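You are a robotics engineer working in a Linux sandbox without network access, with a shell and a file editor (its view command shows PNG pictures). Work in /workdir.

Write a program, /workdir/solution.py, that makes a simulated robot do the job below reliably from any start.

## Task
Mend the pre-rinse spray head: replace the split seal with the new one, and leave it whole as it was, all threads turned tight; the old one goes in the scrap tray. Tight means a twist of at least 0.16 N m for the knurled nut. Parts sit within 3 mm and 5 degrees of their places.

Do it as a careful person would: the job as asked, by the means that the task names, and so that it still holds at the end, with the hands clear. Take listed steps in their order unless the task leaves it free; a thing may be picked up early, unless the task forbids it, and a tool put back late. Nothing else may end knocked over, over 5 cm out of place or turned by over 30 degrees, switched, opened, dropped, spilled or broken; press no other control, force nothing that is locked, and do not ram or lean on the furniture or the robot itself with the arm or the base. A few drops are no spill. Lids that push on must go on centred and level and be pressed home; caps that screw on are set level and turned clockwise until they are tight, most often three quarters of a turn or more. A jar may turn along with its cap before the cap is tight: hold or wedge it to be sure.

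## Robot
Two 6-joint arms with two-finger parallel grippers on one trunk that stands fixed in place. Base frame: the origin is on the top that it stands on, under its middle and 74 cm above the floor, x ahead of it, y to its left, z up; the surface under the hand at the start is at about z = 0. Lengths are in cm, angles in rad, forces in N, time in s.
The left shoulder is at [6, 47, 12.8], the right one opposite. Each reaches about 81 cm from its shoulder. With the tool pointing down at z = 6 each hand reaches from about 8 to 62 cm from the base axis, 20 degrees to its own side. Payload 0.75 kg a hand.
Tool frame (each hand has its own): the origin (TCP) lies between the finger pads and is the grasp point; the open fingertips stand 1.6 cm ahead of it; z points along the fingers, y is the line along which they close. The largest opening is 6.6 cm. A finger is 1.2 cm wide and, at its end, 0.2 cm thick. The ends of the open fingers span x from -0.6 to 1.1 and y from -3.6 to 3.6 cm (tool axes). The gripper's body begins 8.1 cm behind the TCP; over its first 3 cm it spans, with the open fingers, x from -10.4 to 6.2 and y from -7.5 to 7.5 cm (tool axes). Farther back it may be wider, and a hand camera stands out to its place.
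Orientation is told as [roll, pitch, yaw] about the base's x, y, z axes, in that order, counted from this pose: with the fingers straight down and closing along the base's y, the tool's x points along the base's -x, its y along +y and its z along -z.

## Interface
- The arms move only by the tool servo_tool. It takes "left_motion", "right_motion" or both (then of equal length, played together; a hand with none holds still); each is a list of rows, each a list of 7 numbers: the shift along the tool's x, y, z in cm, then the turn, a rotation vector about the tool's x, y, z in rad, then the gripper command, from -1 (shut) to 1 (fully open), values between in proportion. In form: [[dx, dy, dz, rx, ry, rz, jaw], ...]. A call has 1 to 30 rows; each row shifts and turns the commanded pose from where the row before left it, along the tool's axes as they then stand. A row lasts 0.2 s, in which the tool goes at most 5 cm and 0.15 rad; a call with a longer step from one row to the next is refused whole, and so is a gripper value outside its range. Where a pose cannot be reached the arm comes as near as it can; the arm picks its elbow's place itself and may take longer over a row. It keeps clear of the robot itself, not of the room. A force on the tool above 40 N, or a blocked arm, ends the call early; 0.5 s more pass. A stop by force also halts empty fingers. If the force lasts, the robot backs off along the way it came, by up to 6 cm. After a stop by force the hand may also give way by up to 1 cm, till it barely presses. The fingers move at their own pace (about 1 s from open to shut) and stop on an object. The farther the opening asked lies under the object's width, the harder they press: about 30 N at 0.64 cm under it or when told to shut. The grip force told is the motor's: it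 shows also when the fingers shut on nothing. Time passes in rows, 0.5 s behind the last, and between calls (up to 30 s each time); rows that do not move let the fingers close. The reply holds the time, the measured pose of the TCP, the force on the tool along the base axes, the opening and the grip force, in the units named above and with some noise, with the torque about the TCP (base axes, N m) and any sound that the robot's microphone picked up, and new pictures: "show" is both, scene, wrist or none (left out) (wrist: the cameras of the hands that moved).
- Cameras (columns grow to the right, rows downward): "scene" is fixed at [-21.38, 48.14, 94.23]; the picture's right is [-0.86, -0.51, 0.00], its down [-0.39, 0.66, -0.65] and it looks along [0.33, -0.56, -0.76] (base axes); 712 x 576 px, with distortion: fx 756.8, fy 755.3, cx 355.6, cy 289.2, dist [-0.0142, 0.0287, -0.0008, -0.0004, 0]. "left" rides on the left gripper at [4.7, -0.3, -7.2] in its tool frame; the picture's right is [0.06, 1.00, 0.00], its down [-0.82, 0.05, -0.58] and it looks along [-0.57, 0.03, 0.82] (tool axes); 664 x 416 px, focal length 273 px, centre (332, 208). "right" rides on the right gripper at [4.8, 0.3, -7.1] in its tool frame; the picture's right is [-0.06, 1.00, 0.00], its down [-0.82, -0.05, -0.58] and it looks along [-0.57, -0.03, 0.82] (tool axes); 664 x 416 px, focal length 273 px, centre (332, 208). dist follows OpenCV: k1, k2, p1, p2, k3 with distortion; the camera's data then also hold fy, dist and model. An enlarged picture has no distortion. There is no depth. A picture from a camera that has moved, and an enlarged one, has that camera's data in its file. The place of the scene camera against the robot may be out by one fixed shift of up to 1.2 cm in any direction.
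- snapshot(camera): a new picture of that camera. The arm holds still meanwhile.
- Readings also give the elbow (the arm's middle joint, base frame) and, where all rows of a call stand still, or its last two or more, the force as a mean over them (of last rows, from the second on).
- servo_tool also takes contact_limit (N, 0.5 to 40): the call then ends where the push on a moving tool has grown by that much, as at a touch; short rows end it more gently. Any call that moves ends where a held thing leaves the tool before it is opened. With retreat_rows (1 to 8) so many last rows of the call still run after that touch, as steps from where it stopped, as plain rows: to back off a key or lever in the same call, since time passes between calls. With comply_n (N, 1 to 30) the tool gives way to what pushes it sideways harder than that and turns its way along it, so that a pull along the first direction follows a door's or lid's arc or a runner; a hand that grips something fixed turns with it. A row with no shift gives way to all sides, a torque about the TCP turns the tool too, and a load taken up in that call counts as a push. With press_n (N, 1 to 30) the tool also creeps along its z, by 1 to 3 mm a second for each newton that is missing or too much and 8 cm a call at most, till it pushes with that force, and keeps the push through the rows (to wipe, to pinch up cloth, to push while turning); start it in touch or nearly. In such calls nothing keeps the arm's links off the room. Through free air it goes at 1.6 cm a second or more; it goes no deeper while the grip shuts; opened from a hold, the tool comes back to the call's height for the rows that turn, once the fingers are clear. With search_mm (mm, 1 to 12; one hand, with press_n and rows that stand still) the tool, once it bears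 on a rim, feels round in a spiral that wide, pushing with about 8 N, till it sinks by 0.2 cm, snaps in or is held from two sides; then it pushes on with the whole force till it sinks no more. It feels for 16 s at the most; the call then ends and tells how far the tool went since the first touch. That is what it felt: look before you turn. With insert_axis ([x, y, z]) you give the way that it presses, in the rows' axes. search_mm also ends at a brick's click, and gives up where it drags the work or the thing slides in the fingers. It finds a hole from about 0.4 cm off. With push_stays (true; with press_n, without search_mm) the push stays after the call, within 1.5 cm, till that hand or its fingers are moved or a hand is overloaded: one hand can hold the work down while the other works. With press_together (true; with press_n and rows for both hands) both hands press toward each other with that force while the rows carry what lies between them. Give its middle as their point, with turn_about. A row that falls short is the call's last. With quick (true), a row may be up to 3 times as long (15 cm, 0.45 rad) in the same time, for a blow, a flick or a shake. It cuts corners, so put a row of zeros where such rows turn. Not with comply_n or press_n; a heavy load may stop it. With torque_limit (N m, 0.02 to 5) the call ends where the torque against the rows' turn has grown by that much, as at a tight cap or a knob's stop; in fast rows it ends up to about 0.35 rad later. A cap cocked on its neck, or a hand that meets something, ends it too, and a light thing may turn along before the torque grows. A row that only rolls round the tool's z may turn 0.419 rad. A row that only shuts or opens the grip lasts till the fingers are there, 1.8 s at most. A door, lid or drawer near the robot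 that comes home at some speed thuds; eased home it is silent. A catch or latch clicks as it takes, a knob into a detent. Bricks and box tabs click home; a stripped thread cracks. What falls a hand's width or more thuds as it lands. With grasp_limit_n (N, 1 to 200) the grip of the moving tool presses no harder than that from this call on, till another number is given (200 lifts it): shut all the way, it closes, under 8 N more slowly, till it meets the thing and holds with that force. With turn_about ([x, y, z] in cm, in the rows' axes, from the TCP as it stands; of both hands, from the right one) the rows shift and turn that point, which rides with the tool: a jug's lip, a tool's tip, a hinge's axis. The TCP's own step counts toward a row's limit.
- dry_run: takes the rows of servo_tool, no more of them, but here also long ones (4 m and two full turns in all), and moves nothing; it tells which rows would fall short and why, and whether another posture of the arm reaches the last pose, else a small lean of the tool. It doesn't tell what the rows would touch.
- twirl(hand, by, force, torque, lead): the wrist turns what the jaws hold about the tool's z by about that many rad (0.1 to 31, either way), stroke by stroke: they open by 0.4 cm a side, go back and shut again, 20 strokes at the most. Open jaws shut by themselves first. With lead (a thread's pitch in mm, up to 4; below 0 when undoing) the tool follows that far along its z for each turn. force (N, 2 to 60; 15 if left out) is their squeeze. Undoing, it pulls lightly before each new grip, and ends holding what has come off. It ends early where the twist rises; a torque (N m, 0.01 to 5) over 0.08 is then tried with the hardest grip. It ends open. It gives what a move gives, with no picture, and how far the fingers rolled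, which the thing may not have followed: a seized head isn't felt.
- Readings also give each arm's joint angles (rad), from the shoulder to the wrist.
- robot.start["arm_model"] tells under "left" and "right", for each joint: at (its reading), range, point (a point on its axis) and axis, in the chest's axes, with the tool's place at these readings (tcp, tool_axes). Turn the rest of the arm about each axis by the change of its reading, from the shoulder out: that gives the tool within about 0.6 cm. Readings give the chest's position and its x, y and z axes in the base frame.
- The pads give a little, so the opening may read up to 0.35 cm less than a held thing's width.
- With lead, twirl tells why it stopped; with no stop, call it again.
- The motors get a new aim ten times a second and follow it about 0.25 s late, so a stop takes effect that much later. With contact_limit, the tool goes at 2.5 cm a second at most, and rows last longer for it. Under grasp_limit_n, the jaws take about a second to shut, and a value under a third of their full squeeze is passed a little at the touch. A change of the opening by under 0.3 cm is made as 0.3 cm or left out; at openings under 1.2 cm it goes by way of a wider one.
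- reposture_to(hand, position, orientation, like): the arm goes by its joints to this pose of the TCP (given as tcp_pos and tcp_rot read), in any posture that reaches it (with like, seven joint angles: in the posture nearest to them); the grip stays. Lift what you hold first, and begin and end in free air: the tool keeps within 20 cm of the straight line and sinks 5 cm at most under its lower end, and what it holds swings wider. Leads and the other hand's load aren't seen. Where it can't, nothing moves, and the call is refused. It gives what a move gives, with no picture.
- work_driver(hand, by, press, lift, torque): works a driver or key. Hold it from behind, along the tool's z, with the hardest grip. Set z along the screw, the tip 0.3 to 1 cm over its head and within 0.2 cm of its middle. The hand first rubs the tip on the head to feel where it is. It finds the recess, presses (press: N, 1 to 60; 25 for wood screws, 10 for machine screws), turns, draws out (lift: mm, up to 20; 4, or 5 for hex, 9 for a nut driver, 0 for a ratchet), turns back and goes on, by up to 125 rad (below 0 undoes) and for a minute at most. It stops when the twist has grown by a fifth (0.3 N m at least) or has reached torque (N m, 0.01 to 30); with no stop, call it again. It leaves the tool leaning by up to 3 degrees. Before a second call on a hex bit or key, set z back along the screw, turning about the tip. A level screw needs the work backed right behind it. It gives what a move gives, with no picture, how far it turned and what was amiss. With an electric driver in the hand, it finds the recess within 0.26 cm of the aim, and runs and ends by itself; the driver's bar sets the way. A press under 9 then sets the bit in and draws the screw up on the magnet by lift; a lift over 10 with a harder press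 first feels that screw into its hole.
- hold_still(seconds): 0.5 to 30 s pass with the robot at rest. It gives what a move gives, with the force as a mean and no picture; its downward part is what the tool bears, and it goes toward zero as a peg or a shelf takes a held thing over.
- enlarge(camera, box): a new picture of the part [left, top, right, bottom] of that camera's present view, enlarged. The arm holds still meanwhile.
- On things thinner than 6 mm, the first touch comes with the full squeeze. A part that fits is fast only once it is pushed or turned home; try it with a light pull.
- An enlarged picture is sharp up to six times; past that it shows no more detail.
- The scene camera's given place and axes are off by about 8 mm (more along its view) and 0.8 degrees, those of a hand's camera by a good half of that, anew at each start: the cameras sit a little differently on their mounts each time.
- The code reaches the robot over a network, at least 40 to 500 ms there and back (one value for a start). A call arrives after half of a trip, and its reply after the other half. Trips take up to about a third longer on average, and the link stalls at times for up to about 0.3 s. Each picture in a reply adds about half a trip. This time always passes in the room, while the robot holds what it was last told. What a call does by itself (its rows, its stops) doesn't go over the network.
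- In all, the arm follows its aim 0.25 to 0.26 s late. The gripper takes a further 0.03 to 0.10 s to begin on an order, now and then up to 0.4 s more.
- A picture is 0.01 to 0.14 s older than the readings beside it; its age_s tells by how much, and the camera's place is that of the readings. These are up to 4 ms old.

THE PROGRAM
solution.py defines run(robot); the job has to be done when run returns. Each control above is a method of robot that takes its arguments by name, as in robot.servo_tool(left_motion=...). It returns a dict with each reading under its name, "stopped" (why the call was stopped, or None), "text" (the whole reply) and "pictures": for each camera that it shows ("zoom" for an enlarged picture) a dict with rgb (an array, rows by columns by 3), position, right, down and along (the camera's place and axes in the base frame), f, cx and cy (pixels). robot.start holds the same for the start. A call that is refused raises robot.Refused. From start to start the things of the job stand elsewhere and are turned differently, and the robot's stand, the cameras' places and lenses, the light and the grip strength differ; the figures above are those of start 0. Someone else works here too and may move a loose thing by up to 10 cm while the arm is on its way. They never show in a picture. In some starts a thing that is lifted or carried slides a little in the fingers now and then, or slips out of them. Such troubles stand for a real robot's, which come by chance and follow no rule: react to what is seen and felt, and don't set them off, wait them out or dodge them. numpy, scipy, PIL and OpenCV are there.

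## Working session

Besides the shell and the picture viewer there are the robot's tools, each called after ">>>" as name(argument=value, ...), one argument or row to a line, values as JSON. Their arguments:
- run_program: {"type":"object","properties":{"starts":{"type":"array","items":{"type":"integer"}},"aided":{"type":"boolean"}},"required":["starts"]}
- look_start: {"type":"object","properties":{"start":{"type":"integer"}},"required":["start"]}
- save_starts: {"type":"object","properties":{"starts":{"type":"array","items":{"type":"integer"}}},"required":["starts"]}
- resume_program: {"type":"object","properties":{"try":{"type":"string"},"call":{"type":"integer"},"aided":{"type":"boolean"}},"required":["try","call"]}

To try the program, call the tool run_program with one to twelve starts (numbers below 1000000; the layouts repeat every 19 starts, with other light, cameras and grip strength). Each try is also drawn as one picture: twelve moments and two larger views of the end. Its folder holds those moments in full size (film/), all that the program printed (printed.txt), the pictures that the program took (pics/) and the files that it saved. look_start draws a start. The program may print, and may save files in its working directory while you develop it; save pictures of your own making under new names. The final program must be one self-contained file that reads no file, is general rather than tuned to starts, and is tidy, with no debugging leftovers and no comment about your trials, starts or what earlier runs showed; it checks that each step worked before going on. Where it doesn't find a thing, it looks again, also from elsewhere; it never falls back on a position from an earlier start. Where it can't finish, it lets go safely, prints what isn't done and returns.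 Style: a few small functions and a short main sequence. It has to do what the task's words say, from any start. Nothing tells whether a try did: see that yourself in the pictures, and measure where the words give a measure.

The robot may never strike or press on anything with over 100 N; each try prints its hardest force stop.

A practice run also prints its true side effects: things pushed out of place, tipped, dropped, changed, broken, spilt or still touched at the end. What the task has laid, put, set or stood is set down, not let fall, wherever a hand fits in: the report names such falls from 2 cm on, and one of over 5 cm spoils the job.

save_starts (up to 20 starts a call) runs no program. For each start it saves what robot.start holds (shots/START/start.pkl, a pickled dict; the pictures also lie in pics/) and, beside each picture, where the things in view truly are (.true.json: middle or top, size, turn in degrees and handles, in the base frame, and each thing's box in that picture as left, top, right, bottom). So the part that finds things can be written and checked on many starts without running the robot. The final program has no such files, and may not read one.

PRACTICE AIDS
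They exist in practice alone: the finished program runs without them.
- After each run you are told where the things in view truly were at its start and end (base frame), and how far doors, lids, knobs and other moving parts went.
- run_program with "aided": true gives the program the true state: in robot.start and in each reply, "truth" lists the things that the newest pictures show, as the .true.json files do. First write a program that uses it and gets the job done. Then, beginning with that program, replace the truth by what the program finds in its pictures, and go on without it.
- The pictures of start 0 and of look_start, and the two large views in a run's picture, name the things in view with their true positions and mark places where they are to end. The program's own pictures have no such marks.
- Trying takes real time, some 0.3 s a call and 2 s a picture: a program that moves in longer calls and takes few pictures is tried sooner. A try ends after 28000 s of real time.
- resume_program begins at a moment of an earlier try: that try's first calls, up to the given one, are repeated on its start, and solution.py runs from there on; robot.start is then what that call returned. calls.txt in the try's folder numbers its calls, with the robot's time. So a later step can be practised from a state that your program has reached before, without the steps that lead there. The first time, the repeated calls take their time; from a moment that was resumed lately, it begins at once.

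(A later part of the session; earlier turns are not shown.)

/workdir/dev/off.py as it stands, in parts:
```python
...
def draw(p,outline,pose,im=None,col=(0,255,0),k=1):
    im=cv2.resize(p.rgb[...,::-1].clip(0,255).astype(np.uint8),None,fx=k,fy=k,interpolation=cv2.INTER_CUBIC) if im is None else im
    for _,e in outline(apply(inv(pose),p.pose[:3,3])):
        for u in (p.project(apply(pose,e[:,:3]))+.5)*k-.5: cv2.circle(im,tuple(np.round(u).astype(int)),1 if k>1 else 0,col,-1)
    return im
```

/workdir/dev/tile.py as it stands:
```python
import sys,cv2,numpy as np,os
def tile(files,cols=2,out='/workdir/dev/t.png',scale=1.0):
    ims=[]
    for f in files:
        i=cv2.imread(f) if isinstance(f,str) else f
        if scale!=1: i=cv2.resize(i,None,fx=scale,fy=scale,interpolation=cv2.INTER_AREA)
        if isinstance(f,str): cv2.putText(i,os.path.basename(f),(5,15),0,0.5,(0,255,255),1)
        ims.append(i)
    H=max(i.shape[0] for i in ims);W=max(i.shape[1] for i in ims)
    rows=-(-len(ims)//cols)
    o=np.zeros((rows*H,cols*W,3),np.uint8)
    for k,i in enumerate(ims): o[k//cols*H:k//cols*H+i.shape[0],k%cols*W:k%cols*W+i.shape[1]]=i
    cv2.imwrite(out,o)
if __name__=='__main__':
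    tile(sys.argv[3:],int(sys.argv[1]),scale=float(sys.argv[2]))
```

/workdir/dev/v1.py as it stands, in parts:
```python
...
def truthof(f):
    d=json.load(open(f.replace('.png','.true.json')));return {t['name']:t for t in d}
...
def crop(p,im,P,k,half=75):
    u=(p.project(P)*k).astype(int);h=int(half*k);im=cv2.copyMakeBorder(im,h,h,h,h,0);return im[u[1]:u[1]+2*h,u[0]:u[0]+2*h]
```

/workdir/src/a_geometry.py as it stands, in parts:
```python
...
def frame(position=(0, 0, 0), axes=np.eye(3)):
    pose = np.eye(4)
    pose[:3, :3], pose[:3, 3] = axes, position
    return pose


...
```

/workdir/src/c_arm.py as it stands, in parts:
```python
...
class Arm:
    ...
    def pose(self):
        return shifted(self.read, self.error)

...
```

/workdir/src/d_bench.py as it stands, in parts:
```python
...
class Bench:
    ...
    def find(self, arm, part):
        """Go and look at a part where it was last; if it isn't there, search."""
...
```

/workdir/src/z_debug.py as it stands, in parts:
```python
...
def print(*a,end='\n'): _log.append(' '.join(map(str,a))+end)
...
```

```bash
cd /workdir && cat src/d_bench.py src/z_debug.py; cat dev/mk dev/pr dev/ed.py
```

```text
# ---------------------------------------------------------------- the work
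class Bench:
    def __init__(self, robot):
        self.robot, self.head, self.tray = robot, Head(), Tray()
        self.arms = [Arm(robot, side) for side in ("left", "right")]
        self.parts = self.nut, self.ring, self.face, self.old, self.new = (
            #    name, colour, radius, bore, height, seat, entry, grip height, squeeze
            Nut("knurled nut", "brass", 1.21, 0.47, 2.1, 8.9, STUD_TOP, 1.0, 200),
            Part("bumper ring", "blue", 2.88, 1.94, 3.36, 6.07, 8.9, 1.45, 18),
            Face("spray face", "dark", 2.33, 0.53, 1.0, 7.9, STUD_TOP, 0.25, 18),
            Seal("split seal", "dark", 1.8, 1.17, 0.9, 7.0, 7.8, 0.2, 200),
            Seal("new seal", "red", 1.8, 1.17, 0.9, 7.0, 7.8, 0.2, 200))
        self.fixed = [(np.eye(4), 0, 0, 4.6, 6), (np.eye(4), 0, 0, 3.5, 99)]
        self.fixed += [(level(arm.shoulder, 0), 0, 0, 11, 99) for arm in self.arms]
        self.overview = None

    # ------------------------------------------------------------ finding things
    def survey(self):
        """Find the spray head, the tray and the new seal."""
        for arm in self.arms:
            arm.park()
            if not any(arm.calibrate() or arm.move(shifted(arm.pose, (-3, 0, -2))) for _ in range(3)):
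                print(f"The {arm.side} camera's place is taken as given.")
        self.overview = self.scene()
        self.head.pose = self.search(self.head, lambda view: view.find_head(self.head, self.ring, MIDDLE, 26))
        arm = self.use(self.nearest(self.head.pose))
        self.over_head(arm, 20)
        self.over_head(arm)
        shift = frame(np.r_[-arm.error[:2], 0])
        arm.correct(shift)
        self.head.pose, self.overview.pose = shift @ self.head.pose, shift @ self.overview.pose
        for part in (self.nut, self.ring, self.face, self.old):
            part.pose = self.head.pose @ frame(UP * part.seat)
        for thing in (self.tray, self.new):
            thing.pose = self.search(thing, lambda view: self.spot(view, thing, MIDDLE, 34))

    def scene(self):
        return Picture(self.robot.snapshot(camera="scene")["pictures"]["scene"])

    def spot(self, picture, thing, middle, half, doubt=0.03):
        """Find a loose thing in a picture, in a place where it can lie."""
        others = [part for part in self.parts if part is not thing and part.pose is not None and part.pose[2, 3] < 1]
        solid = self.fixed + self.head.blocks()[1:4] + [part.blocks()[0] for part in others if thing is not self.tray]
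        return picture.find(thing, level(middle, 0), half, 0.15 + 10 * doubt, doubt,
                            lambda pose: room(pose[None, :3, 3], solid) > 0.7)

    def search(self, thing, finder):
        """Look for a thing: in the overview if it is new to us, and then through the hands' cameras."""
        last = level(MIDDLE, 0) if thing.pose is None else thing.pose
        lookouts = [hover((x, y), 22, yaw) for x in (16, 27) for y in (-24, -8, 8, 24) for yaw in (-1.2, 0, 1.2)]
        lookouts.sort(key=lambda pose: apart(pose @ frame((-5, 0, 0)), last))
        for lookout in [None] * (thing.pose is None) + lookouts:
            if lookout is None:
                pose = finder(self.overview)
            else:
                arm = self.use(self.nearest(lookout))
                arm.travel(lookout)
                pose = finder(arm.look())
            if pose is not None and self.nearest(pose).stretch(hover(pose[:3, 3])) < REACH + 5:
                return level(pose[:3, 3], 0, heading(pose))
        raise GiveUp(f"the {thing.name} is nowhere to be seen")

    def register(self, arm):
        """Measure the hand's true pose against the vice; gives the picture."""
        picture, head = arm.look(), self.head
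        if arm.load:
            arm.measure_load(picture)
        seen, match = picture.fit(head.outline, head.pose, (0.5, 0.5, max(arm.doubt, 0.02), 0.04))
        if match < 0.75:
            guesses = [head.pose] + [pose for _, pose in picture.guesses(head, head.pose, 7, 2)]
            fits = [picture.fit(head.outline, guess, (2, 2, max(arm.doubt, 0.02), 0.06), WIDE) for guess in guesses]
            seen, match = max([(seen, match)] + fits, key=lambda each: each[1])
        if match < 0.5:
            raise Retry("the vice isn't plain to see")
        arm.correct(head.pose @ inv(seen))
        arm.doubt, picture.pose = 0.01, arm.pose @ arm.mount
        return picture

    def over_head(self, arm, height=TRAVEL):
        arm.travel(self.head.pose @ hover((PAD, 0), height))
        return self.register(arm)

    def sight(self, arm, thing, half):
        """Measure a thing on the bench. It lies level, so its seeming tilt and height are the hand's error."""
        picture = arm.look()
        if arm.load:
            arm.measure_load(picture)
        seen = self.spot(picture, thing, thing.pose[:3, 3], half, arm.doubt)
        if seen is None:
            return False
        tcp = arm.pose[:3, 3]
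        change = frame(tcp, turn(np.cross(seen[:3, 2], UP))) @ frame(-tcp)
        seen = change @ seen
        arm.correct(frame(-UP * seen[2, 3]) @ change)
        arm.doubt = max(arm.doubt / 2, 0.01)
        thing.pose = level(seen[:3, 3], 0, heading(seen))
        return True

    def see_fitted(self, picture, part):
        """Measure a part on the stud; tells if it is there. The split seal doesn't show there and is felt for."""
        seat = self.head.pose @ frame(UP * (part.seat + part.play / 2))
        seen = seat if part is self.old else picture.find(part, seat, 0.4, 0.3, 0.03)
        if seen is None:
            seen = picture.find(part, seat @ frame(UP * 0.6), 1.2, 0.6, 0.2)
        if seen is not None:
            part.pose = seen
        return seen is not None

    def find(self, arm, part):
        """Go and look at a part where it was last; if it isn't there, search."""
        arm.open_to(part.opening)
        if apart(part.pose, self.head.pose) < 4 and part.pose[2, 3] > 5:
            self.over_head(arm)
            if self.see_fitted(self.over_head(arm, 14), part):
                return
        part.pose = level(part.pose[:3, 3], 0, heading(part.pose))
        arm.travel(self.approach(part.grasp(*self.best_grasp(arm, part)), TRAVEL))
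        if not self.sight(arm, part, 12):
            part.pose = self.search(part, lambda view: self.spot(view, part, part.pose[:3, 3], 22))
            raise Retry("it wasn't where it was last seen")

    # ------------------------------------------------------------ planning
    def nearest(self, pose):
        return min(self.arms, key=lambda arm: norm(pose[:3, 3] - arm.shoulder))

    def use(self, arm):
        """Clear the bench for one arm."""
        for other in self.arms:
            if other is not arm and apart(other.pose, other.rest) > 3:
                other.park()
        return arm

    def best_arm(self, part, goal):
        """The arm that reaches the part, and if can be its goal too, with the least stretch."""
        def cost(arm):
            here, there = (arm.stretch(hover(thing.pose[:3, 3])) for thing in (part, goal or part))
            return max(here - REACH, 0), max(here, there)
        return min(self.arms, key=cost)

    def blocks(self, without):
        things = [self.head, self.tray] + [part for part in self.parts if part is not without and not self.fitted(part)]
        return self.fixed + [block for thing in things for block in thing.blocks()]

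    def fitted(self, part):
        return apart(part.pose, self.head.pose) < 1.5 and part.pose[2, 3] > 5

    def where(self, part):
        """The head or the tray if the part is in its place there, None if it lies on the bench, else the part."""
        x, y, _ = np.abs(apply(inv(self.tray.pose), part.pose[:3, 3]))
        if not self.fitted(part):
            return self.tray if x < 6 and y < 4.5 else None
        miss = gap(self.head.pose @ frame(UP * part.seat), part.pose)
        seated = norm(miss[:2]) < 0.27 and miss[2] < 0.3 + part.play and norm(miss[3:5]) < 0.08
        return self.head if seated else part

    @staticmethod
    def approach(grasp, height):
        """The pose at this height on the way to a grasp along the tool's axis."""
        return grasp @ frame((0, 0, (height - grasp[2, 3]) / grasp[2, 2]))

    def best_grasp(self, arm, part):
        """The yaw and lean that keep the hand clearest of the other things."""
        hand = np.vstack([hand_points(part.opening) - UP * back for back in (0, 4)])
        choices = [(yaw, lean) for yaw in np.linspace(-1.56, 1.56, 13) for lean in (0, -0.18, 0.18, -0.36, 0.36)]
        poses = [part.grasp(*choice) for choice in choices]
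        clear = room(np.array([apply(pose, hand) for pose in poses]), self.blocks(part))
        reached = [arm.reaches(pose) and arm.reaches(self.approach(pose, TRAVEL)) for pose in poses]
        merit = np.minimum(clear, 1.5) - np.abs(choices) @ (0.15, 1.2) + 20 * np.array(reached)
        return choices[merit.argmax()]

    def free_place(self, part, arms):
        """A bare place near the head that these arms reach, with room for the hand."""
        places = square(self.head.pose[:3, 3], 27, 1.5).reshape(-1, 3)
        places = np.array([p for p in places if all(arm.reaches(hover(p, TRAVEL + 1)) for arm in arms)])
        shape = np.vstack([apply(hover((PAD, 0), part.grip + TIP), hand_points(6.6)), part.hull()])
        clear = room(places[:, None] + shape, self.blocks(part))
        bare = self.overview.bare(places[:, None] + square((2, 0, 0), 6, 2).reshape(-1, 3), MIDDLE).mean(axis=1)
        ahead = np.abs(places[:, 0] - MIDDLE[0])
        merit = np.minimum(clear, 3) + 2 * bare - 0.05 * (norm(places - self.head.pose[:3, 3], axis=1) + ahead)
        return places[merit.argmax()]

    # ------------------------------------------------------------ moving parts
    def bring(self, part, goal=None):
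        """Put a part on the head, in the tray or, with no goal, on the bench, and see that it is there."""
        for _ in range(12):
            try:
                arm = next((arm for arm in self.arms if arm.load), None)
                if arm is None:
                    arm = self.use(self.best_arm(part, goal))
                    self.find(arm, part)
                    if self.where(part) is goal:
                        return
                    if self.best_arm(part, goal) is not arm:
                        continue
                    self.pick(arm, part)
                if goal is None or not arm.reaches(hover(goal.pose[:3, 3])):
                    self.lay_down(arm, part, self.arms if goal else [arm])
                elif goal is self.tray:
                    self.put_in_tray(arm, part)
                else:
                    self.fit_on(arm, part)
            except Retry as trouble:
                print(f"The {part.name}: {trouble}.")
        raise GiveUp(f"the {part.name} wouldn't go to its place")

    def pick(self, arm, part):
        fitted = self.fitted(part)
        yaw, lean = (heading(self.head.pose), 0) if fitted else self.best_grasp(arm, part)
        if self.where(part) is self.head and not part.play:
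            part.pose[2, 3] = part.seat
        clear = part.height - part.grip + 0.6
        for above in (clear,) if fitted else (clear + 4, clear):
            grasp = part.grasp(yaw, lean)
            if above > clear:
                arm.travel(self.approach(grasp, TRAVEL))
                arm.settle(self.approach(grasp, grasp[2, 3] + above), 0.3, 0.4)
            else:
                arm.settle(shifted(grasp, UP * above), 0.15, 0.3)
            if fitted:
                self.register(arm)
            elif not self.sight(arm, part, 2):
                raise Retry("it is no longer under the hand")
        grasp = part.grasp(yaw, lean)
        arm.settle(shifted(grasp, UP * clear), height=0.3)
        if arm.creep(grasp, step=0.35):
            arm.move(shifted(arm.pose, UP * 0.2), wrist=False)
        try:
            arm.take(part, yaw)
        except Retry:
            part.pose[2, 3] = 0 if part is self.old else part.pose[2, 3]
            raise
        self.lift(arm, part, fitted)

    def lift(self, arm, part, fitted):
        start = arm.pose
        if not fitted:
            arm.move(shifted(start, UP * 1.5), pace=1)
            arm.move(self.approach(shifted(start, UP * 1.5), TRAVEL), pace=2)
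        elif arm.creep(shifted(start, UP * (STUD_TOP + 0.8 - part.pose[2, 3])), step=0.6):
            arm.open_to(part.opening)
            if part is self.nut:
                self.unscrew()
            raise Retry("it is stuck on the stud")

    def set_down(self, arm, part, place):
        """Lower the part to a level place till it rests there, and let go."""
        target = arm.carrying_to(place)
        arm.travel(shifted(target, UP * 3))
        arm.settle(shifted(target, UP * 1.2), 0.3, 0.3, 0.03)
        arm.creep(target, beyond=1.5)
        self.release(arm, part)

    def release(self, arm, part):
        arm.open_to(part.opening)
        arm.move(shifted(arm.pose, UP * (part.height - part.grip + 1)), wrist=False, pace=1)

    def lay_down(self, arm, part, arms):
        place = self.free_place(part, arms)
        arm.travel(hover(place + (PAD, 0, 0)))
        picture = arm.look()
        arm.measure_load(picture)
        points = square(place, part.radius + 1, 0.5)
        if (picture.bare(points, place) | (picture.read(picture.free, picture.project(points), 0) == 0)).mean() < 0.93:
            self.fixed.append((level(place, 0), 0, 0, 2, 1))
            raise Retry("its place on the bench isn't free")
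        self.set_down(arm, part, level(place, 0))

    def put_in_tray(self, arm, part):
        for _ in range(3):
            last = self.tray.pose
            arm.travel(hover(last[:3, 3]))
            if not self.sight(arm, self.tray, 14):
                self.lay_down(arm, part, self.arms)
                self.tray.pose = self.search(self.tray, lambda view: self.spot(view, self.tray, last[:3, 3], 22))
                raise Retry("the tray wasn't where it was last seen")
            if apart(last, self.tray.pose) < 1:
                break
        self.set_down(arm, part, level(self.tray.pose[:3, 3], self.tray.floor))

    def fit_on(self, arm, part):
        """Line the part up with the stud, lower it to its seat and let go."""
        def at(height):
            return arm.carrying_to(self.head.pose @ frame(UP * height))

        seat = part.entry if part.soft else part.seat + part.play
        self.over_head(arm)
        for height in sorted({STUD_TOP + 0.8, part.entry + 0.8}, reverse=True):
            arm.settle(at(height), 0.15, 0.3)
            self.register(arm)
        arm.settle(at(part.entry + 0.6), 0.05, 0.3)
        arm.creep(at(seat), beyond=0.6)
        if arm.pose[2, 3] - at(seat)[2, 3] > 0.35:
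            arm.move(at(STUD_TOP + 1), wrist=False, pace=0.6)
            raise Retry("it caught above its seat")
        self.release(arm, part)

    # ------------------------------------------------------------ the nut
    def take_nut(self, arm, yaw):
        """Grip the nut on the stud with the hand turned to this yaw; tells how far it stands above its seat."""
        nut = self.nut
        arm.open_to(nut.opening)
        arm.roll(heading(inv(self.head.pose) @ arm.pose) - yaw + 1e-6, pace=0.4)
        if not self.see_fitted(self.register(arm), nut):
            raise Retry("the nut isn't to be seen on the stud")
        target = self.head.pose @ hover((0, 0), nut.pose[2, 3] + nut.grip + TIP + 0.1, yaw) @ frame((-0.1, 0, 0))
        arm.settle(target, 0.08, 0.2, 0.04, 6)
        arm.shut_on(nut)
        return nut.pose[2, 3] - nut.seat

    def at_nut(self):
        arm = self.use(self.nearest(self.head.pose))
        arm.open_to(self.nut.opening)
        self.over_head(arm)
        self.over_head(arm, 14)
        return arm

    def unscrew(self):
        """Turn the nut till it has stood at the top of its thread for a turn and more."""
        arm, rises = self.at_nut(), []
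        while sum(rise > self.nut.play - 0.14 for rise in rises[-5:]) < 5:
            if len(rises) > 30:
                raise GiveUp("the nut doesn't come off")
            rises.append(self.take_nut(arm, -STROKE / 2))
            arm.roll(-STROKE)
        arm.open_to(self.nut.opening)
        arm.roll(STROKE / 2)

    def tighten(self):
        arm = self.at_nut()
        for _ in range(30):
            rise = self.take_nut(arm, STROKE / 2)
            if arm.roll(STROKE, torque_limit=0.12) < STROKE - 0.2 and rise < 0.25:
                break
        else:
            raise GiveUp("the nut doesn't run down its thread")
        for _ in range(3):
            self.take_nut(arm, STROKE / 4)
            for _ in range(20):
                arm.roll(0.06)
                if arm.twist() > TWIST:
                    return
        raise GiveUp("the nut doesn't come tight")


def run(robot):
    bench = Bench(robot)
    try:
        bench.survey()
        bench.unscrew()
        for part in (bench.nut, bench.ring, bench.face):
            bench.bring(part)
        bench.bring(bench.old, bench.tray)
        for part in (bench.new, bench.face, bench.ring, bench.nut):
            bench.bring(part, bench.head)
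        bench.tighten()
        print("The spray head is mended.")
    except (GiveUp, Retry) as trouble:
        print(f"Not done: {trouble}.")
    for arm in bench.arms:
        arm.park()


# ======== debug harness (not part of the final program)
np.set_printoptions(precision=2,suppress=True,linewidth=200)
def _deg(v): return np.r_[v[:3],np.degrees(v[3:])].round(2)
_S={'n':0}
def _truth(arm,part):
    for t in arm.reply.get('truth') or []:
        if t['name']==part.name: return t
def _wrap(cls,name,after):
    f=getattr(cls,name)
    def g(self,*a,**k):
        r=f(self,*a,**k);after(self,r,*a,**k);return r
    setattr(cls,name,g)
def _pre(cls,name,before):
    f=getattr(cls,name)
    def g(self,*a,**k):
        before(self,*a,**k);return f(self,*a,**k)
    setattr(cls,name,g)
def _tr(arm,part):
    t=_truth(arm,part)
    return '' if not t else f" true {t.get('centre')} tilt {t.get('tilt')}"
_fit=Picture.fit
def _fit2(self,*a,**k):
    r=_fit(self,*a,**k);_S['m']=max(r[1],_S['m']) if _S.get('in') else r[1];return r
Picture.fit=_fit2
_pre(Picture,'find',lambda *a,**k:_S.update({'m':0,'in':1}))
_wrap(Picture,'find',lambda *a,**k:_S.update({'in':0}))
def _servo(self,rows,**o):
    _S['n']+=1;_S['t']=self.reply['clock']
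    if 'show' in o:_S['p']=_S['n']
_pre(Arm,'servo',_servo)
def _T(): return f"[{_S['n']} {_S['t']:.0f}s]"
_wrap(Arm,'calibrate',lambda s,r:print(' calib',s.side,round(_S['m'],2),s.mount[:3,3]))
_wrap(Bench,'register',lambda s,r,a:_S.get('quiet') or print('   reg',round(_S['m'],2),'err',_deg(a.error),'z',a.pose[2,3].round(1)))
_wrap(Bench,'sight',lambda s,r,a,t,h:print('   sight',t.name,r,round(_S['m'],2),t.pose[:2,3],'err',_deg(a.error),'z',a.pose[2,3].round(1),_tr(a,t)))
_wrap(Bench,'see_fitted',lambda s,r,p,t:_S.get('quiet') or print('   fitted',t.name,r,round(_S['m'],2),_deg(gap(s.head.pose@frame(UP*t.seat),t.pose))))
def _ml(a,r,p):
    print('   held',a.load.name,round(_S['m'],2),a.held[:3,3],np.degrees(a.held[:2,2]),'w',a.width,'bel',apply(a.pose@a.held,UP*a.load.height/2),_tr(a,a.load))
_wrap(Arm,'measure_load',_ml)
_wrap(Arm,'creep',lambda a,r,t,**k:print('   creep',r,_deg(gap(t,a.pose))[:3],'F',a.reply[a.side+'_force']))
_wrap(Arm,'shut_on',lambda a,r,p:_S.get('quiet') or print('   shut',a.width,a.reply[a.side+'_grasp_force']))
_wrap(Bench,'survey',lambda s,r:print('survey',_T(),s.head.pose[:2,3],np.degrees(heading(s.head.pose)).round(1),'tray',s.tray.pose[:2,3],'seal',s.new.pose[:2,3]))
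_wrap(Bench,'best_grasp',lambda s,r,a,p:r!=(0,0) and print('   grasp',np.round(r,2)))
_wrap(Bench,'free_place',lambda s,r,p,a:print('   place',r))
for _n in('pick','lay_down','put_in_tray','fit_on','find'):
    _pre(Bench,_n,lambda s,a,p,*x,_n=_n:print(' ',_n,a.side,p.name,_T()))
_pre(Bench,'take_nut',lambda s,*a:_S.update(quiet=1))
def _tn(s,r,a,y):
    _S['quiet']=0;t=_truth(a,s.nut);print(f'({r:.2f}',end=') ')
_wrap(Bench,'take_nut',_tn)
_wrap(Arm,'twist',lambda a,r:_S.update(tw=r))
_wrap(Bench,'tighten',lambda s,r:print('\n tight',round(_S['tw'],2),_T()))
import builtins as _b, atexit
_log=[]
def print(*a,end='\n'): _log.append(' '.join(map(str,a))+end)
_run=run
def run(robot):
    try: _run(robot)
    finally:
        txt=''.join(_log);open('log.txt','w').write(txt)
        keep=[l[:110] for l in txt.split('\n') if l.startswith(('The ','Not ',' tight'))]
        _b.print('\n'.join(keep[:6]+(['...']+keep[-1:] if len(keep)>6 else [])))
#!/bin/bash
cd /workdir; cat src/a_geometry.py src/b_pictures.py src/c_arm.py src/d_bench.py > solution.py
[ "$1" = final ] || cat src/z_debug.py >> solution.py
[ -n "$1" ] && [ "$1" != final ] && cat "$1" >> solution.py
python3 -c "import ast;ast.parse(open('/workdir/solution.py').read())"; wc -l solution.py
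#!/bin/bash
d=$(ls -d /workdir/runs/*_start$1 | tail -1); echo $d; f=$(find $d -name log.txt | head -1); cut -c1-${2:-200} ${f:-$d/printed.txt}
def sub(p,*pairs):
    p='/workdir/src/'+p+'.py';s=open(p).read()
    for a,b in pairs:
        assert s.count(a)==1,(p,a,s.count(a))
        s=s.replace(a,b)
    open(p,'w').write(s)
def cut(p,start,end,new):
    p='/workdir/src/'+p+'.py';s=open(p).read()
    a=s.index(start);b=s.index(end,a+1) if end else len(s)
    open(p,'w').write(s[:a]+new+s[b:])
```

```bash
cd /workdir && dev/pr 7 170 | grep -v "   reg 1.0" | head -150; ls runs | tail -3; ls $(ls -d runs/*_start7 | tail -1)
```

```text
/workdir/runs/021_start7
 calib left 1.0 [ 4.64 -0.55 -6.09]
 calib right 1.0 [ 4.01  0.42 -6.74]
   reg 0.56 err [1.63 1.95 0.12 1.2  0.06 1.  ] z 20.4
survey [9 14s] [22.34  1.64] -1.1 tray [14.92 22.22] seal [ 10.37 -21.37]
(0.41) (0.23) (0.43) (0.38) (0.46) (0.55) (0.59) (0.61) (0.57) (0.68) (0.69)   find left knurled nut [96 124s]
   fitted knurled nut True 0.96 [-0.29 -0.02  0.84 -0.14  1.13 -0.  ]
  pick left knurled nut [101 129s]
   creep False [ 0.    0.04 -0.  ] F [-3.0, 6.7, 0.8]
   shut 2.39 31.4
   creep True [-0.01  0.03 -1.22] F [3.2, -12.9, 4.0]
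(0.89) (0.82) (0.86) (0.89) (0.90) The knurled nut: it is stuck on the stud.
  find left knurled nut [161 196s]
   fitted knurled nut True 0.98 [-0.29 -0.03  1.02 -0.39  1.07 -0.  ]
  pick left knurled nut [166 201s]
   creep False [-0.05  0.03  0.08] F [-6.4, 17.0, -5.1]
   shut 2.39 31.8
   creep False [-0.01 -0.01  0.14] F [3.2, -9.4, -1.5]
  lay_down left knurled nut [180 212s]
   place [25.34 16.64  0.  ]
   held knurled nut 0.98 [ 0.13 -0.08  2.87] [0.85 2.15] w 2.39 bel [25.58 16.78 14.47]  true [25.9, 17.1, 14.3] tilt 2
   creep True [ 0.01 -0.11  0.17] F [-2.2, 7.0, 3.2]
  find left knurled nut [197 228s]
   sight knurled nut True 1.0 [25.46 16.56] err [ 0.04  0.01 -0.04  1.18  0.34  0.81] z 15.6  true [25.6, 16.9, 1.1] tilt 0
  find left bumper ring [199 230s]
   fitted bumper ring True 0.97 [-0.05 -0.   -0.06 -0.12 -0.6   0.  ]
  pick left bumper ring [204 236s]
   creep False [-0.04  0.06 -0.01] F [-1.3, 2.7, 3.2]
   shut 5.76 15.4
   creep False [-0.03  0.04  0.08] F [5.5, -17.5, 2.5]
  lay_down left bumper ring [231 258s]
   place [32.84 13.64  0.  ]
   held bumper ring 1.0 [ 0.21 -0.1   3.13] [1.93 2.99] w 5.76 bel [32.69 13.89 14.52]  true [32.8, 14.3, 14.5] tilt 3
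   creep True [ 0.07 -0.11  0.05] F [-7.2, 9.4, 4.2]
  find left bumper ring [247 273s]
   sight bumper ring True 1.0 [32.79 13.47] err [ 0.04 -0.05  0.1   1.04  1.47  0.77] z 15.6  true [33.0, 13.9, 1.7] tilt 0
  find left spray face [249 276s]
   fitted spray face True 1.0 [-0.05  0.   -0.01  0.07 -0.54 30.24]
  pick left spray face [254 281s]
   creep False [-0.    0.06 -0.17] F [-1.0, 4.8, 0.9]
   shut 4.62 18.4
   creep False [-0.04  0.   -0.05] F [3.1, -7.4, -3.8]
  lay_down left spray face [269 294s]
   place [25.34 27.14  0.  ]
   held spray face 1.0 [ 0.22 -0.01  1.65] [1.27 1.32] w 4.62 bel [25.48 27.43 14.84]  true [25.5, 27.8, 14.8] tilt 1
   creep True [-0.02  0.02  0.24] F [-4.5, 6.1, -0.5]
  find left spray face [286 311s]
   sight spray face True 0.99 [25.43 27.16] err [ 0.03 -0.04  0.04  1.24  0.37  0.78] z 15.8  true [25.3, 27.5, 0.5] tilt 0
  find left split seal [288 313s]
   fitted split seal True 1.0 [0. 0. 0. 0. 0. 0.]
  pick left split seal [294 320s]
   creep False [ 0.02  0.07 -0.08] F [0.6, 1.2, 3.4]
   shut 3.5 32.2
   creep False [-0.01 -0.11  0.06] F [5.0, -12.0, -2.0]
  put_in_tray left split seal [313 336s]
   held split seal 0.83 [0.19 0.01 2.02] [ 2.94 -1.  ] w 1.73 bel [14.65 22.43 14.3 ]  true [14.9, 22.8, 14.5] tilt 1
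   sight scrap tray True 1.0 [14.3  22.08] err [ 0.04 -0.05  0.21  1.17  0.54  0.69] z 15.9  true [14.6, 22.5, 1.3] tilt 0
   creep True [-0.06 -0.01 -0.06] F [-2.0, 5.5, 0.6]
  find left split seal [328 351s]
   sight split seal True 0.98 [14.08 21.98] err [ 0.04 -0.05  0.02  1.06  0.77  0.69] z 15.7  true [14.4, 22.4, 0.9] tilt 0
  find right new seal [333 357s]
   sight new seal True 1.0 [  8.65 -20.85] err [ 0.    0.    0.28 -0.39  2.21  0.  ] z 16.2  true [10.6, -21.4, 0.5] tilt 0
  pick right new seal [336 363s]
   sight new seal False 0.0 [  8.65 -20.85] err [ 0.    0.    0.28 -0.39  2.21  0.  ] z 7.0  true [3.3, -23.7, 0.5] tilt 0
The new seal: it is no longer under the hand.
  find right new seal [339 366s]
   sight new seal False 0.0 [  8.65 -20.85] err [ 0.    0.    0.28 -0.39  2.21  0.  ] z 16.0  true [3.3, -23.7, 0.5] tilt 0
The new seal: it wasn't where it was last seen.
  find right new seal [344 373s]
   sight new seal True 1.0 [  0.74 -23.73] err [0.   0.   0.96 0.87 2.66 0.03] z 16.6  true [3.3, -23.7, 0.5] tilt 0
  pick right new seal [347 378s]
   sight new seal True 1.0 [  2.26 -24.08] err [0.   0.   0.7  0.66 2.19 0.02] z 6.7  true [3.3, -23.7, 0.5] tilt 0
   sight new seal True 1.0 [  2.7  -23.98] err [0.   0.   0.45 0.34 1.85 0.02] z 2.9  true [3.3, -23.7, 0.5] tilt 0
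   creep True [-0.   -0.1   0.27] F [1.0, -2.3, 0.3]
   shut 1.71 32.3
  fit_on right new seal [366 394s]
   held new seal 0.88 [0.33 0.01 2.01] [-1.25 -0.71] w 1.71 bel [22.35  1.72 14.39]  true [22.7, 1.6, 14.3] tilt 1
   reg 0.3 err [ 0.55 -0.62  1.52 -0.12  1.73  2.9 ] z 17.0
   held new seal 0.79 [0.4  0.02 1.89] [-2.67 -1.36] w 3.4 bel [22.2   1.69 11.55]  true [22.0, 2.2, 10.3] tilt 1
   reg 0.76 err [ 0.43 -0.46  1.11 -0.19  0.77  3.58] z 12.6
   held new seal 0.67 [0.39 0.02 1.88] [-1.23 -1.44] w 3.4 bel [22.36  1.62  9.01]  true [22.3, 2.0, 8.1] tilt 2
   creep False [ 0.1  -0.01 -0.54] F [-1.4, -6.4, 0.4]
  find left new seal [389 418s]
   fitted new seal True 1.0 [-0.06  0.04 -0.09  0.13 -3.03 -0.  ]
  find left spray face [395 429s]
   sight spray face True 1.0 [25.41 27.19] err [0.02 0.02 0.03 1.16 0.34 0.8 ] z 15.9  true [25.3, 27.5, 0.5] tilt 0
  pick left spray face [400 435s]
   sight spray face True 1.0 [25.25 27.25] err [0.02 0.02 0.02 1.18 0.56 0.8 ] z 6.9  true [25.3, 27.5, 0.5] tilt 0
   sight spray face True 1.0 [25.25 27.29] err [ 0.02  0.02 -0.01  1.17  0.85  0.8 ] z 3.1  true [25.3, 27.5, 0.5] tilt 0
   creep False [ 0.02 -0.02 -0.02] F [-6.7, 6.6, 0.7]
   shut 4.64 15.4
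  fit_on left spray face [415 449s]
   held spray face 1.0 [ 0.32 -0.01  1.9 ] [2.26 1.49] w 4.62 bel [22.22  1.85 14.59]  true [22.5, 2.2, 14.7] tilt 3
   held spray face 1.0 [ 0.32 -0.01  1.9 ] [2.31 1.5 ] w 4.62 bel [22.38  1.61 11.31]  true [22.6, 2.0, 11.3] tilt 1
   creep True [ 0.05 -0.09  0.03] F [-4.0, 10.0, 0.4]
  find left spray face [452 481s]
   fitted spray face True 1.0 [-0.   -0.    0.01 -0.15 -0.37 29.3 ]
  find left bumper ring [456 485s]
   sight bumper ring True 1.0 [32.88 13.49] err [ 0.02 -0.01  0.14  1.    1.08  0.85] z 16.1  true [33.0, 13.9, 1.7] tilt 0
  pick left bumper ring [461 490s]
   sight bumper ring True 1.0 [32.82 13.55] err [ 0.02 -0.01  0.06  0.9   1.35  0.85] z 9.7  true [33.0, 13.9, 1.7] tilt 0
   sight bumper ring True 1.0 [32.83 13.61] err [ 0.02 -0.01  0.08  1.08  1.36  0.85] z 5.3  true [33.0, 13.9, 1.7] tilt 0
   creep False [ 0.01  0.09 -0.14] F [-8.4, 11.0, 0.1]
The bumper ring: the fingers didn't close on it.
  find left bumper ring [481 508s]
   sight bumper ring True 1.0 [32.86 13.54] err [ 0.02 -0.01  0.1   0.95  1.44  0.85] z 15.8  true [33.1, 13.9, 1.7] tilt 0
  pick left bumper ring [483 511s]
   sight bumper ring True 1.0 [32.92 13.61] err [ 0.02 -0.01  0.05  1.07  1.41  0.85] z 9.3  true [33.1, 13.9, 1.7] tilt 0
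   sight bumper ring True 1.0 [32.94 13.66] err [ 0.02 -0.01  0.03  1.16  1.29  0.86] z 5.3  true [33.1, 13.9, 1.7] tilt 0
   creep False [ 0.02 -0.11 -0.01] F [-9.3, 10.7, -0.2]
The bumper ring: the fingers didn't close on it.
  find left bumper ring [501 527s]
   sight bumper ring True 1.0 [32.79 13.42] err [ 0.02 -0.01  0.1   1.09  1.62  0.85] z 15.8  true [33.0, 13.8, 1.7] tilt 0
  pick left bumper ring [503 530s]
   sight bumper ring True 1.0 [32.89 13.5 ] err [ 0.02 -0.01  0.07  1.06  1.37  0.85] z 9.2  true [33.0, 13.8, 1.7] tilt 0
   sight bumper ring True 1.0 [32.92 13.53] err [ 0.02 -0.01  0.04  1.2   1.3   0.86] z 5.6  true [33.0, 13.8, 1.7] tilt 0
   creep False [-0.06 -0.06  0.06] F [-8.8, 9.9, -0.1]
The bumper ring: the fingers didn't close on it.
  find left bumper ring [516 542s]
   sight bumper ring True 1.0 [32.78 13.44] err [ 0.02 -0.01  0.1   1.04  1.94  0.85] z 15.7  true [33.1, 13.8, 1.7] tilt 0
  pick left bumper ring [518 545s]
   sight bumper ring True 1.0 [32.88 13.48] err [ 0.02 -0.01  0.06  1.05  1.46  0.85] z 9.2  true [33.1, 13.8, 1.7] tilt 0
   sight bumper ring True 1.0 [32.94 13.47] err [ 0.02 -0.01  0.04  1.14  1.37  0.85] z 5.3  true [33.1, 13.8, 1.7] tilt 0
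   creep False [ 0.08 -0.06  0.07] F [-0.2, 1.7, 3.5]
The bumper ring: the fingers didn't close on it.
  find left bumper ring [547 569s]
   sight bumper ring True 1.0 [32.83 13.37] err [ 0.02 -0.01  0.09  1.06  1.74  0.85] z 16.4  true [33.1, 13.7, 1.7] tilt 0
  pick left bumper ring [550 573s]
   sight bumper ring True 1.0 [32.95 13.44] err [ 0.02 -0.01  0.06  1.07  1.45  0.85] z 9.3  true [33.1, 13.7, 1.7] tilt 0
   sight bumper ring True 1.0 [32.97 13.48] err [ 0.02 -0.01  0.04  1.08  1.31  0.85] z 5.3  true [33.1, 13.7, 1.7] tilt 0
   creep False [-0.08  0.13  0.03] F [-2.9, 4.6, 1.8]
The bumper ring: the fingers didn't close on it.
  find left bumper ring [574 594s]
   sight bumper ring True 1.0 [32.78 13.5 ] err [ 0.02 -0.01  0.09  0.95  1.86  0.85] z 16.4  true [33.1, 13.9, 1.7] tilt 0
  pick left bumper ring [577 598s]
   sight bumper ring True 1.0 [32.9  13.58] err [ 0.02 -0.01  0.06  1.05  1.37  0.85] z 9.3  true [33.1, 13.9, 1.7] tilt 0
   sight bumper ring True 1.0 [32.94 13.65] err [ 0.02 -0.01  0.05  1.06  1.32  0.85] z 5.4  true [33.1, 13.9, 1.7] tilt 0
   creep False [-0.03 -0.02 -0.  ] F [-7.0, 9.8, 1.8]
The bumper ring: the fingers didn't close on it.
  find left bumper ring [602 620s]
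   sight bumper ring True 1.0 [32.75 13.46] err [ 0.02 -0.01  0.11  0.93  2.01  0.84] z 16.3  true [33.1, 13.8, 1.7] tilt 0
  pick left bumper ring [605 624s]
   sight bumper ring True 1.0 [32.93 13.55] err [ 0.02 -0.01  0.08  1.07  1.49  0.85] z 9.4  true [33.1, 13.8, 1.7] tilt 0
   sight bumper ring True 1.0 [32.97 13.58] err [ 0.02 -0.01  0.03  1.09  1.41  0.85] z 5.6  true [33.1, 13.8, 1.7] tilt 0
   creep False [ 0.06 -0.06  0.07] F [-6.2, 6.0, 2.1]
The bumper ring: the fingers didn't close on it.
  find left bumper ring [619 637s]
   sight bumper ring True 1.0 [32.92 13.46] err [ 0.02 -0.01  0.1   0.97  1.49  0.85] z 15.8  true [33.2, 13.9, 1.7] tilt 0
  pick left bumper ring [621 640s]
   sight bumper ring True 1.0 [33.01 13.56] err [ 0.02 -0.01  0.05  1.08  1.31  0.85] z 9.4  true [33.2, 13.9, 1.7] tilt 0
020_start7
021_start18
021_start7
calls.txt
film
film.png
log.txt
pics
printed.txt
solution.py
```

```bash
cd /workdir && sed -n 474,484p runs/021_start7/calls.txt | cut -c1-260; dev/pr 18 170 | grep -v "   reg 1.0" | sed -n 1,90p
```

```text
474 500.6 s servo_tool
475 501.3 s servo_tool
476 502.1 s servo_tool
477 502.8 s servo_tool
478 503.6 s servo_tool
479 504.3 s servo_tool
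480 505.1 s servo_tool
481 507.8 s servo_tool
482 509.2 s servo_tool
483 510.8 s servo_tool
484 511.5 s servo_tool
/workdir/runs/021_start18
 calib left 1.0 [ 4.59 -0.49 -7.4 ]
 calib right 1.0 [ 4.87  0.17 -7.08]
survey [9 12s] [ 22.31 -12.87] -0.3 tray [20.57 10.87] seal [ 15.9  -20.89]
(0.47) (0.36) (0.37) (0.43) (0.46) (0.51) (0.55) (0.59) (0.62) (0.72) (0.75) (0.77)   find right knurled nut [95 145s]
   fitted knurled nut True 0.95 [-0.26 -0.01  0.87 -0.11  0.89 -0.  ]
  pick right knurled nut [101 151s]
   creep False [-0.06 -0.02 -0.1 ] F [-2.9, -5.0, 0.7]
   shut 2.41 33.1
   creep True [-0.01 -0.04 -1.19] F [4.2, 10.9, 1.8]
(0.90) (0.87) (0.92) (0.93) (0.93) The knurled nut: it is stuck on the stud.
  find right knurled nut [159 226s]
   fitted knurled nut True 0.96 [-0.28 -0.02  0.99  0.    0.77 -0.  ]
  pick right knurled nut [165 232s]
   creep False [ 0.03  0.05 -0.02] F [-2.0, -5.1, 1.8]
   shut 2.38 33.0
   creep False [-0.01  0.06  0.1 ] F [4.3, 9.8, -2.5]
  lay_down right knurled nut [178 244s]
   place [ 22.31 -27.87   0.  ]
   held knurled nut 0.97 [0.25 0.04 2.56] [ 0.84 -1.42] w 2.38 bel [ 22.3  -28.09  14.5 ]  true [22.8, -28.4, 14.3] tilt 1
   creep True [ 0.01 -0.06  0.26] F [-2.5, -3.0, 4.5]
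  find right knurled nut [193 261s]
   sight knurled nut True 1.0 [ 22.33 -27.82] err [ 0.01  0.    0.05 -0.79 -0.88  1.13] z 16.0  true [22.5, -28.2, 1.1] tilt 0
  find right bumper ring [195 264s]
   fitted bumper ring True 0.99 [-0.04  0.   -0.05 -0.07 -0.39  0.  ]
  pick right bumper ring [200 270s]
   creep False [ 0.01  0.06 -0.06] F [-4.8, -10.8, -0.8]
   shut 5.75 16.1
   creep False [-0.01  0.01  0.02] F [5.2, 7.4, -1.1]
  lay_down right bumper ring [225 293s]
   place [ 29.81 -26.37   0.  ]
   held bumper ring 1.0 [0.26 0.1  3.07] [ 2.26 -3.03] w 5.75 bel [ 29.7  -26.59  14.73]  true [29.9, -26.9, 14.7] tilt 3
   creep True [ 0.15  0.03 -1.  ] F [-0.2, -8.7, 11.3]
  find right bumper ring [246 315s]
   sight bumper ring True 0.99 [ 29.71 -26.18] err [-0.02  0.06  0.09 -1.   -0.05  1.26] z 15.8  true [29.9, -26.5, 1.7] tilt 0
  find right spray face [248 318s]
   fitted spray face True 1.0 [-0.04  0.01  0.   -0.22 -0.42 29.9 ]
  pick right spray face [253 324s]
   creep False [0.06 0.   0.06] F [-3.9, -6.4, -0.6]
   shut 4.62 16.2
   creep False [-0.03  0.    0.12] F [0.9, 2.4, -4.2]
  lay_down right spray face [276 346s]
   place [31.31 -0.87  0.  ]
   held spray face 1.0 [0.26 0.01 1.92] [ 1.67 -1.16] w 4.62 bel [31.22 -0.92 14.92]  true [31.3, -1.1, 15.0] tilt 2
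   creep True [ 0.01 -0.06 -0.03] F [-4.3, -8.1, 3.1]
  find right spray face [292 363s]
   sight spray face True 0.97 [31.18 -0.77] err [-0.01  0.02  0.12 -0.74 -0.84  1.36] z 16.4  true [31.3, -1.0, 0.5] tilt 0
  find right split seal [296 368s]
   fitted split seal True 1.0 [0. 0. 0. 0. 0. 0.]
  pick right split seal [302 375s]
   creep False [0.02 0.01 0.02] F [-4.1, -8.1, 0.6]
   shut 3.5 32.6
   creep False [ 0.   -0.02  0.08] F [5.4, 11.6, 1.3]
  lay_down right split seal [320 393s]
   place [13.31 -2.37  0.  ]
   held split seal 0.84 [ 0.17 -0.01  2.24] [2.07 0.25] w 1.73 bel [13.66 -2.42 14.49]  true [14.0, -2.6, 14.8] tilt 2
   creep True [-0.03 -0.01 -0.24] F [-1.9, -6.8, 3.3]
  find left split seal [342 422s]
   sight split seal True 0.94 [13.68 -3.08] err [ 0.    0.    0.27 -1.1   1.12 -0.  ] z 16.2  true [13.4, -2.5, 0.5] tilt 0
  pick left split seal [346 429s]
   sight split seal True 0.92 [13.29 -2.82] err [ 0.    0.    0.17 -1.08  2.77  0.02] z 6.7  true [13.4, -2.5, 0.5] tilt 0
   sight split seal True 0.88 [13.33 -2.78] err [ 0.    0.    0.19 -1.01  2.89  0.02] z 2.8  true [13.4, -2.5, 0.5] tilt 0
   creep True [0.01 0.13 0.11] F [0.3, 1.9, 2.0]
   shut 1.7 32.6
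  put_in_tray left split seal [373 455s]
   held split seal 0.86 [ 0.19 -0.    1.92] [2.84 0.62] w 1.7 bel [20.36 10.99 14.56]  true [20.1, 11.2, 14.6] tilt 3
   sight scrap tray True 1.0 [20.55 10.56] err [ 0.    0.    0.09 -0.77  2.74  0.02] z 15.9  true [20.6, 10.9, 1.3] tilt 0
   creep True [-0.03 -0.06 -0.16] F [-2.0, 4.5, 2.8]
  find left split seal [388 472s]
   sight split seal True 0.98 [20.45  9.88] err [ 0.    0.   -0.07 -0.82  2.89  0.02] z 15.6  true [20.5, 10.2, 0.9] tilt 0
  find right new seal [394 482s]
   grasp [ 0.26 -0.18]
   sight new seal True 1.0 [ 15.53 -20.73] err [-0.01  0.04  0.51 -0.8  -0.65  1.36] z 16.8  true [16.0, -20.8, 0.5] tilt 0
  pick right new seal [397 487s]
   grasp [ 0.   -0.18]
   sight new seal True 0.97 [ 15.72 -20.93] err [-0.01  0.04  0.42 -0.9  -0.38  1.36] z 7.4  true [16.0, -20.8, 0.5] tilt 0
   sight new seal True 0.98 [ 15.77 -20.95] err [-0.01  0.04  0.34 -0.94 -0.06  1.36] z 3.0  true [16.0, -20.8, 0.5] tilt 0
   creep False [-0.02 -0.05  0.05] F [-2.8, -11.7, 4.7]
   shut 1.7 33.0
  fit_on right new seal [408 500s]
   held new seal 0.83 [ 0.27 -0.    1.98] [-7.25  0.  ] w 1.7 bel [ 22.31 -12.86  14.72]  true [22.5, -13.0, 14.8] tilt 9
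   held new seal 0.81 [ 0.29 -0.01  1.96] [-7.58  0.79] w 1.7 bel [ 22.25 -12.89  11.37]  true [22.4, -13.0, 11.6] tilt 3
   held new seal 0.74 [ 0.38 -0.    1.82] [-8.78  0.83] w 3.37 bel [ 22.18 -12.91   9.23]  true [22.4, -13.0, 9.3] tilt 3
   creep False [-0.04 -0.   -0.61] F [-1.4, -4.8, 2.5]
  find right new seal [424 518s]
   fitted new seal True 0.98 [-0.01 -0.   -0.1  -0.15 -2.65 -0.02]
  find right spray face [429 523s]
   sight spray face True 0.96 [31.24 -0.88] err [-0.01  0.01  0.08 -0.94 -1.02  1.17] z 16.3  true [31.3, -1.0, 0.5] tilt 0
  pick right spray face [433 529s]
   sight spray face True 1.0 [31.24 -0.93] err [-0.01  0.01  0.13 -0.93 -0.9   1.17] z 7.6  true [31.3, -1.0, 0.5] tilt 0
```

```bash
cd /workdir && cat > dev/e1.py <<'EOF'
def run(robot):
    import builtins
    P=builtins.print
    r=robot.start
    P(r['left_grip_width'], r['left_tcp_pos'])
    for lim in (18,200):
        r=robot.servo_tool(left_motion=[[0,0,0,0,0,0,-1]]*2,grasp_limit_n=lim)
        P(lim,r['left_grip_width'],r['left_grasp_force'],r['stopped'])
        r=robot.hold_still(seconds=1)
        P(lim,r['left_grip_width'],r['left_grasp_force'],r['stopped'])
        r=robot.servo_tool(left_motion=[[0,0,0,0,0,0,-1]],show='wrist')
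        r=robot.servo_tool(left_motion=[[0,0,0,0,0,0,1]]*2)
    for lim in (6,):
        r=robot.servo_tool(left_motion=[[0,0,0,0,0,0,-1]]*2,grasp_limit_n=lim)
        P(lim,r['left_grip_width'],r['left_grasp_force'],r['stopped'])
        r=robot.hold_still(seconds=1)
        P(lim,r['left_grip_width'],r['left_grasp_force'],r['stopped'])
        r=robot.servo_tool(left_motion=[[0,0,0,0,0,0,-1]],show='wrist')
EOF
dev/mk dev/e1.py
```

```text
1015 solution.py
```

>>> resume_program(
  try="021_start7",
  call=480,
)

```text
start 7: the program ran to its end; ended at 523 s after 11 calls; force stops 0; side effects: spray bumper is still touched; picture: runs/022_start7/film.png
truly, at the start (base frame, cm): new seal middle [10.6, -21.4, 0.5], turned -161.0 degrees; spray face middle [22.5, 2.0, 8.4], turned -90.0 degrees; bumper ring middle [22.5, 2.0, 7.7], turned -90.0 degrees; knurled nut middle [22.5, 2.0, 9.9], turned -90.0 degrees; spray scrap top [14.6, 22.5, 0.4], turned -87.0 degrees; leaflet middle [57.9, -2.9, 13.3], turned -96.0 degrees; scrap tray middle [14.6, 22.5, 1.3], turned -87.0 degrees
truly, at the end (base frame, cm): spray face middle [22.5, 2.0, 8.4], turned -91.0 degrees; bumper ring middle [33.2, 13.8, 1.7], turned -92.0 degrees; knurled nut middle [25.6, 16.9, 1.1], turned 148.0 degrees; split seal middle [14.4, 22.4, 0.9], turned -96.0 degrees; spray scrap top [14.6, 22.4, 0.4], turned -87.0 degrees; scrap tray middle [14.6, 22.4, 1.3], turned -87.0 degrees; leaflet middle [57.9, -2.9, 13.3], turned -96.0 degrees; tap spares box middle [61.5, -44.0, 5.0], turned -95.0 degrees
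6.59 [33.13, 13.68, 2.84]
18 3.12 16.1 None
18 3.12 16.8 None
200 2.81 32.3 None
200 2.81 31.8 None
6 3.82 5.6 None
6 3.82 5.7 None
```

```bash
cd /workdir && ls runs/022_start7/pics | tail -8; python3 dev/tile.py 3 0.6 $(ls runs/022_start7/pics/*left.png | tail -3)
```

```text
530_left.json
530_left.png
535_left.json
535_left.png
539_left.json
539_left.png
```

View /workdir/dev/t.png

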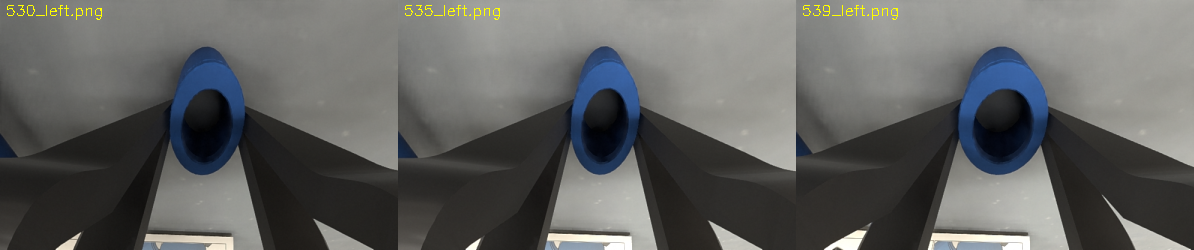

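```bash
cd /workdir && cat dev/v1.py dev/off.py; ls runs/021_start7/pics | sed -n 1,40p | tr '\n' ' '
```

```text
from dev.off import *
import glob,json
def truthof(f):
    d=json.load(open(f.replace('.png','.true.json')));return {t['name']:t for t in d}
def reg(f,c):
    p=Picture(load(f));H=frame(c);head.pose=H
    s,m=max((p.fit(head.outline,g,(2,2,.06,.06),WIDE) for g in [H]+[g for _,g in p.guesses(head,H,7,2)]),key=lambda e:e[1]);p.pose=H@inv(s)@p.pose;return p,m
def crop(p,im,P,k,half=75):
    u=(p.project(P)*k).astype(int);h=int(half*k);im=cv2.copyMakeBorder(im,h,h,h,h,0);return im[u[1]:u[1]+2*h,u[0]:u[0]+2*h]
import sys;sys.path.insert(0,'/workdir')
exec(''.join(open(f'/workdir/src/{f}.py').read() for f in('a_geometry','b_pictures')))
from dev.geo import load
from dev.tile import tile
from dev.shots import *
np.set_printoptions(precision=2,suppress=True,linewidth=200)
nut=Nut("knurled nut","brass",1.21,0.47,2.1,8.9,10.2,1.0,200)
ring=Part("bumper ring","blue",2.88,1.94,3.36,6.07,8.9,1.45,15)
face=Face("spray face","dark",2.33,0.53,1.0,7.9,10.2,.25,15)
old=Seal("split seal","dark",1.8,1.17,.9,7.0,7.8,.25,8)
new=Seal("new seal","red",1.8,1.17,.9,7.0,7.8,.25,8)
tray=Tray();head=Head()
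def draw(p,outline,pose,im=None,col=(0,255,0),k=1):
    im=cv2.resize(p.rgb[...,::-1].clip(0,255).astype(np.uint8),None,fx=k,fy=k,interpolation=cv2.INTER_CUBIC) if im is None else im
    for _,e in outline(apply(inv(pose),p.pose[:3,3])):
        for u in (p.project(apply(pose,e[:,:3]))+.5)*k-.5: cv2.circle(im,tuple(np.round(u).astype(int)),1 if k>1 else 0,col,-1)
    return im
000_left.json 000_left.png 000_right.json 000_right.png 000_scene.json 000_scene.png 002_left.json 002_left.png 006_right.json 006_right.png 007_scene.json 007_scene.png 009_left.json 009_left.png 012_left.json 012_left.png 014_left.json 014_left.png 017_left.json 017_left.png 019_left.json 019_left.png 028_left.json 028_left.png 037_left.json 037_left.png 046_left.json 046_left.png 055_left.json 055_left.png 066_left.json 066_left.png 075_left.json 075_left.png 083_left.json 083_left.png 096_left.json 096_left.png 104_left.json 104_left.png 
```

```bash
cd /workdir && cat > dev/n1.py <<'EOF'
from dev.v1 import *
import os
ims=[]
for run,c,fs in (('021_start7',(22.5,2,0),('017','019','028','104','163')),('021_start18',(22.5,-13,0),('017','019','028','104','163'))):
  al=sorted(f for f in glob.glob(f'runs/{run}/pics/*.png') if 'scene' not in f)
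  for f in al[5:28]:
    if not os.path.exists(f.replace('.png','.true.json')): continue
    t=truthof(f)
    if 'knurled nut' not in t: continue
    p,m=reg(f,c)
    tn=t['knurled nut']
    out=[]
    for r in (1.21,1.25):
        nut.radius=r
        s=p.find(nut,frame(np.add(c,(0,0,9.25))),.4,.3,.03)
        out.append(None if s is None else (s[:3,3]-c-(0,0,8.9)))
    print(f[-13:],round(m,2),tn['centre'],(p.pose[:3,3]-c),*out)
    if len(ims)<3 and f[-12:-9] in('019','028','104'):
        im=draw(p,nut.outline,frame(np.add(c,(0,0,tn['centre'][2]-1.05))),k=5)
        ims.append(crop(p,im,np.add(c,(0,0,10.5)),5,50))
cv2.imwrite('dev/t.png',np.hstack(ims))
EOF
python3 -m dev.n1
```

```text
Traceback (most recent call last):
  File "/workdir/dev/n1.py", line 21, in <module>
    cv2.imwrite('dev/t.png',np.hstack(ims))
                            ~~~~~~~~~^^^^^
ValueError: need at least one array to concatenate
```

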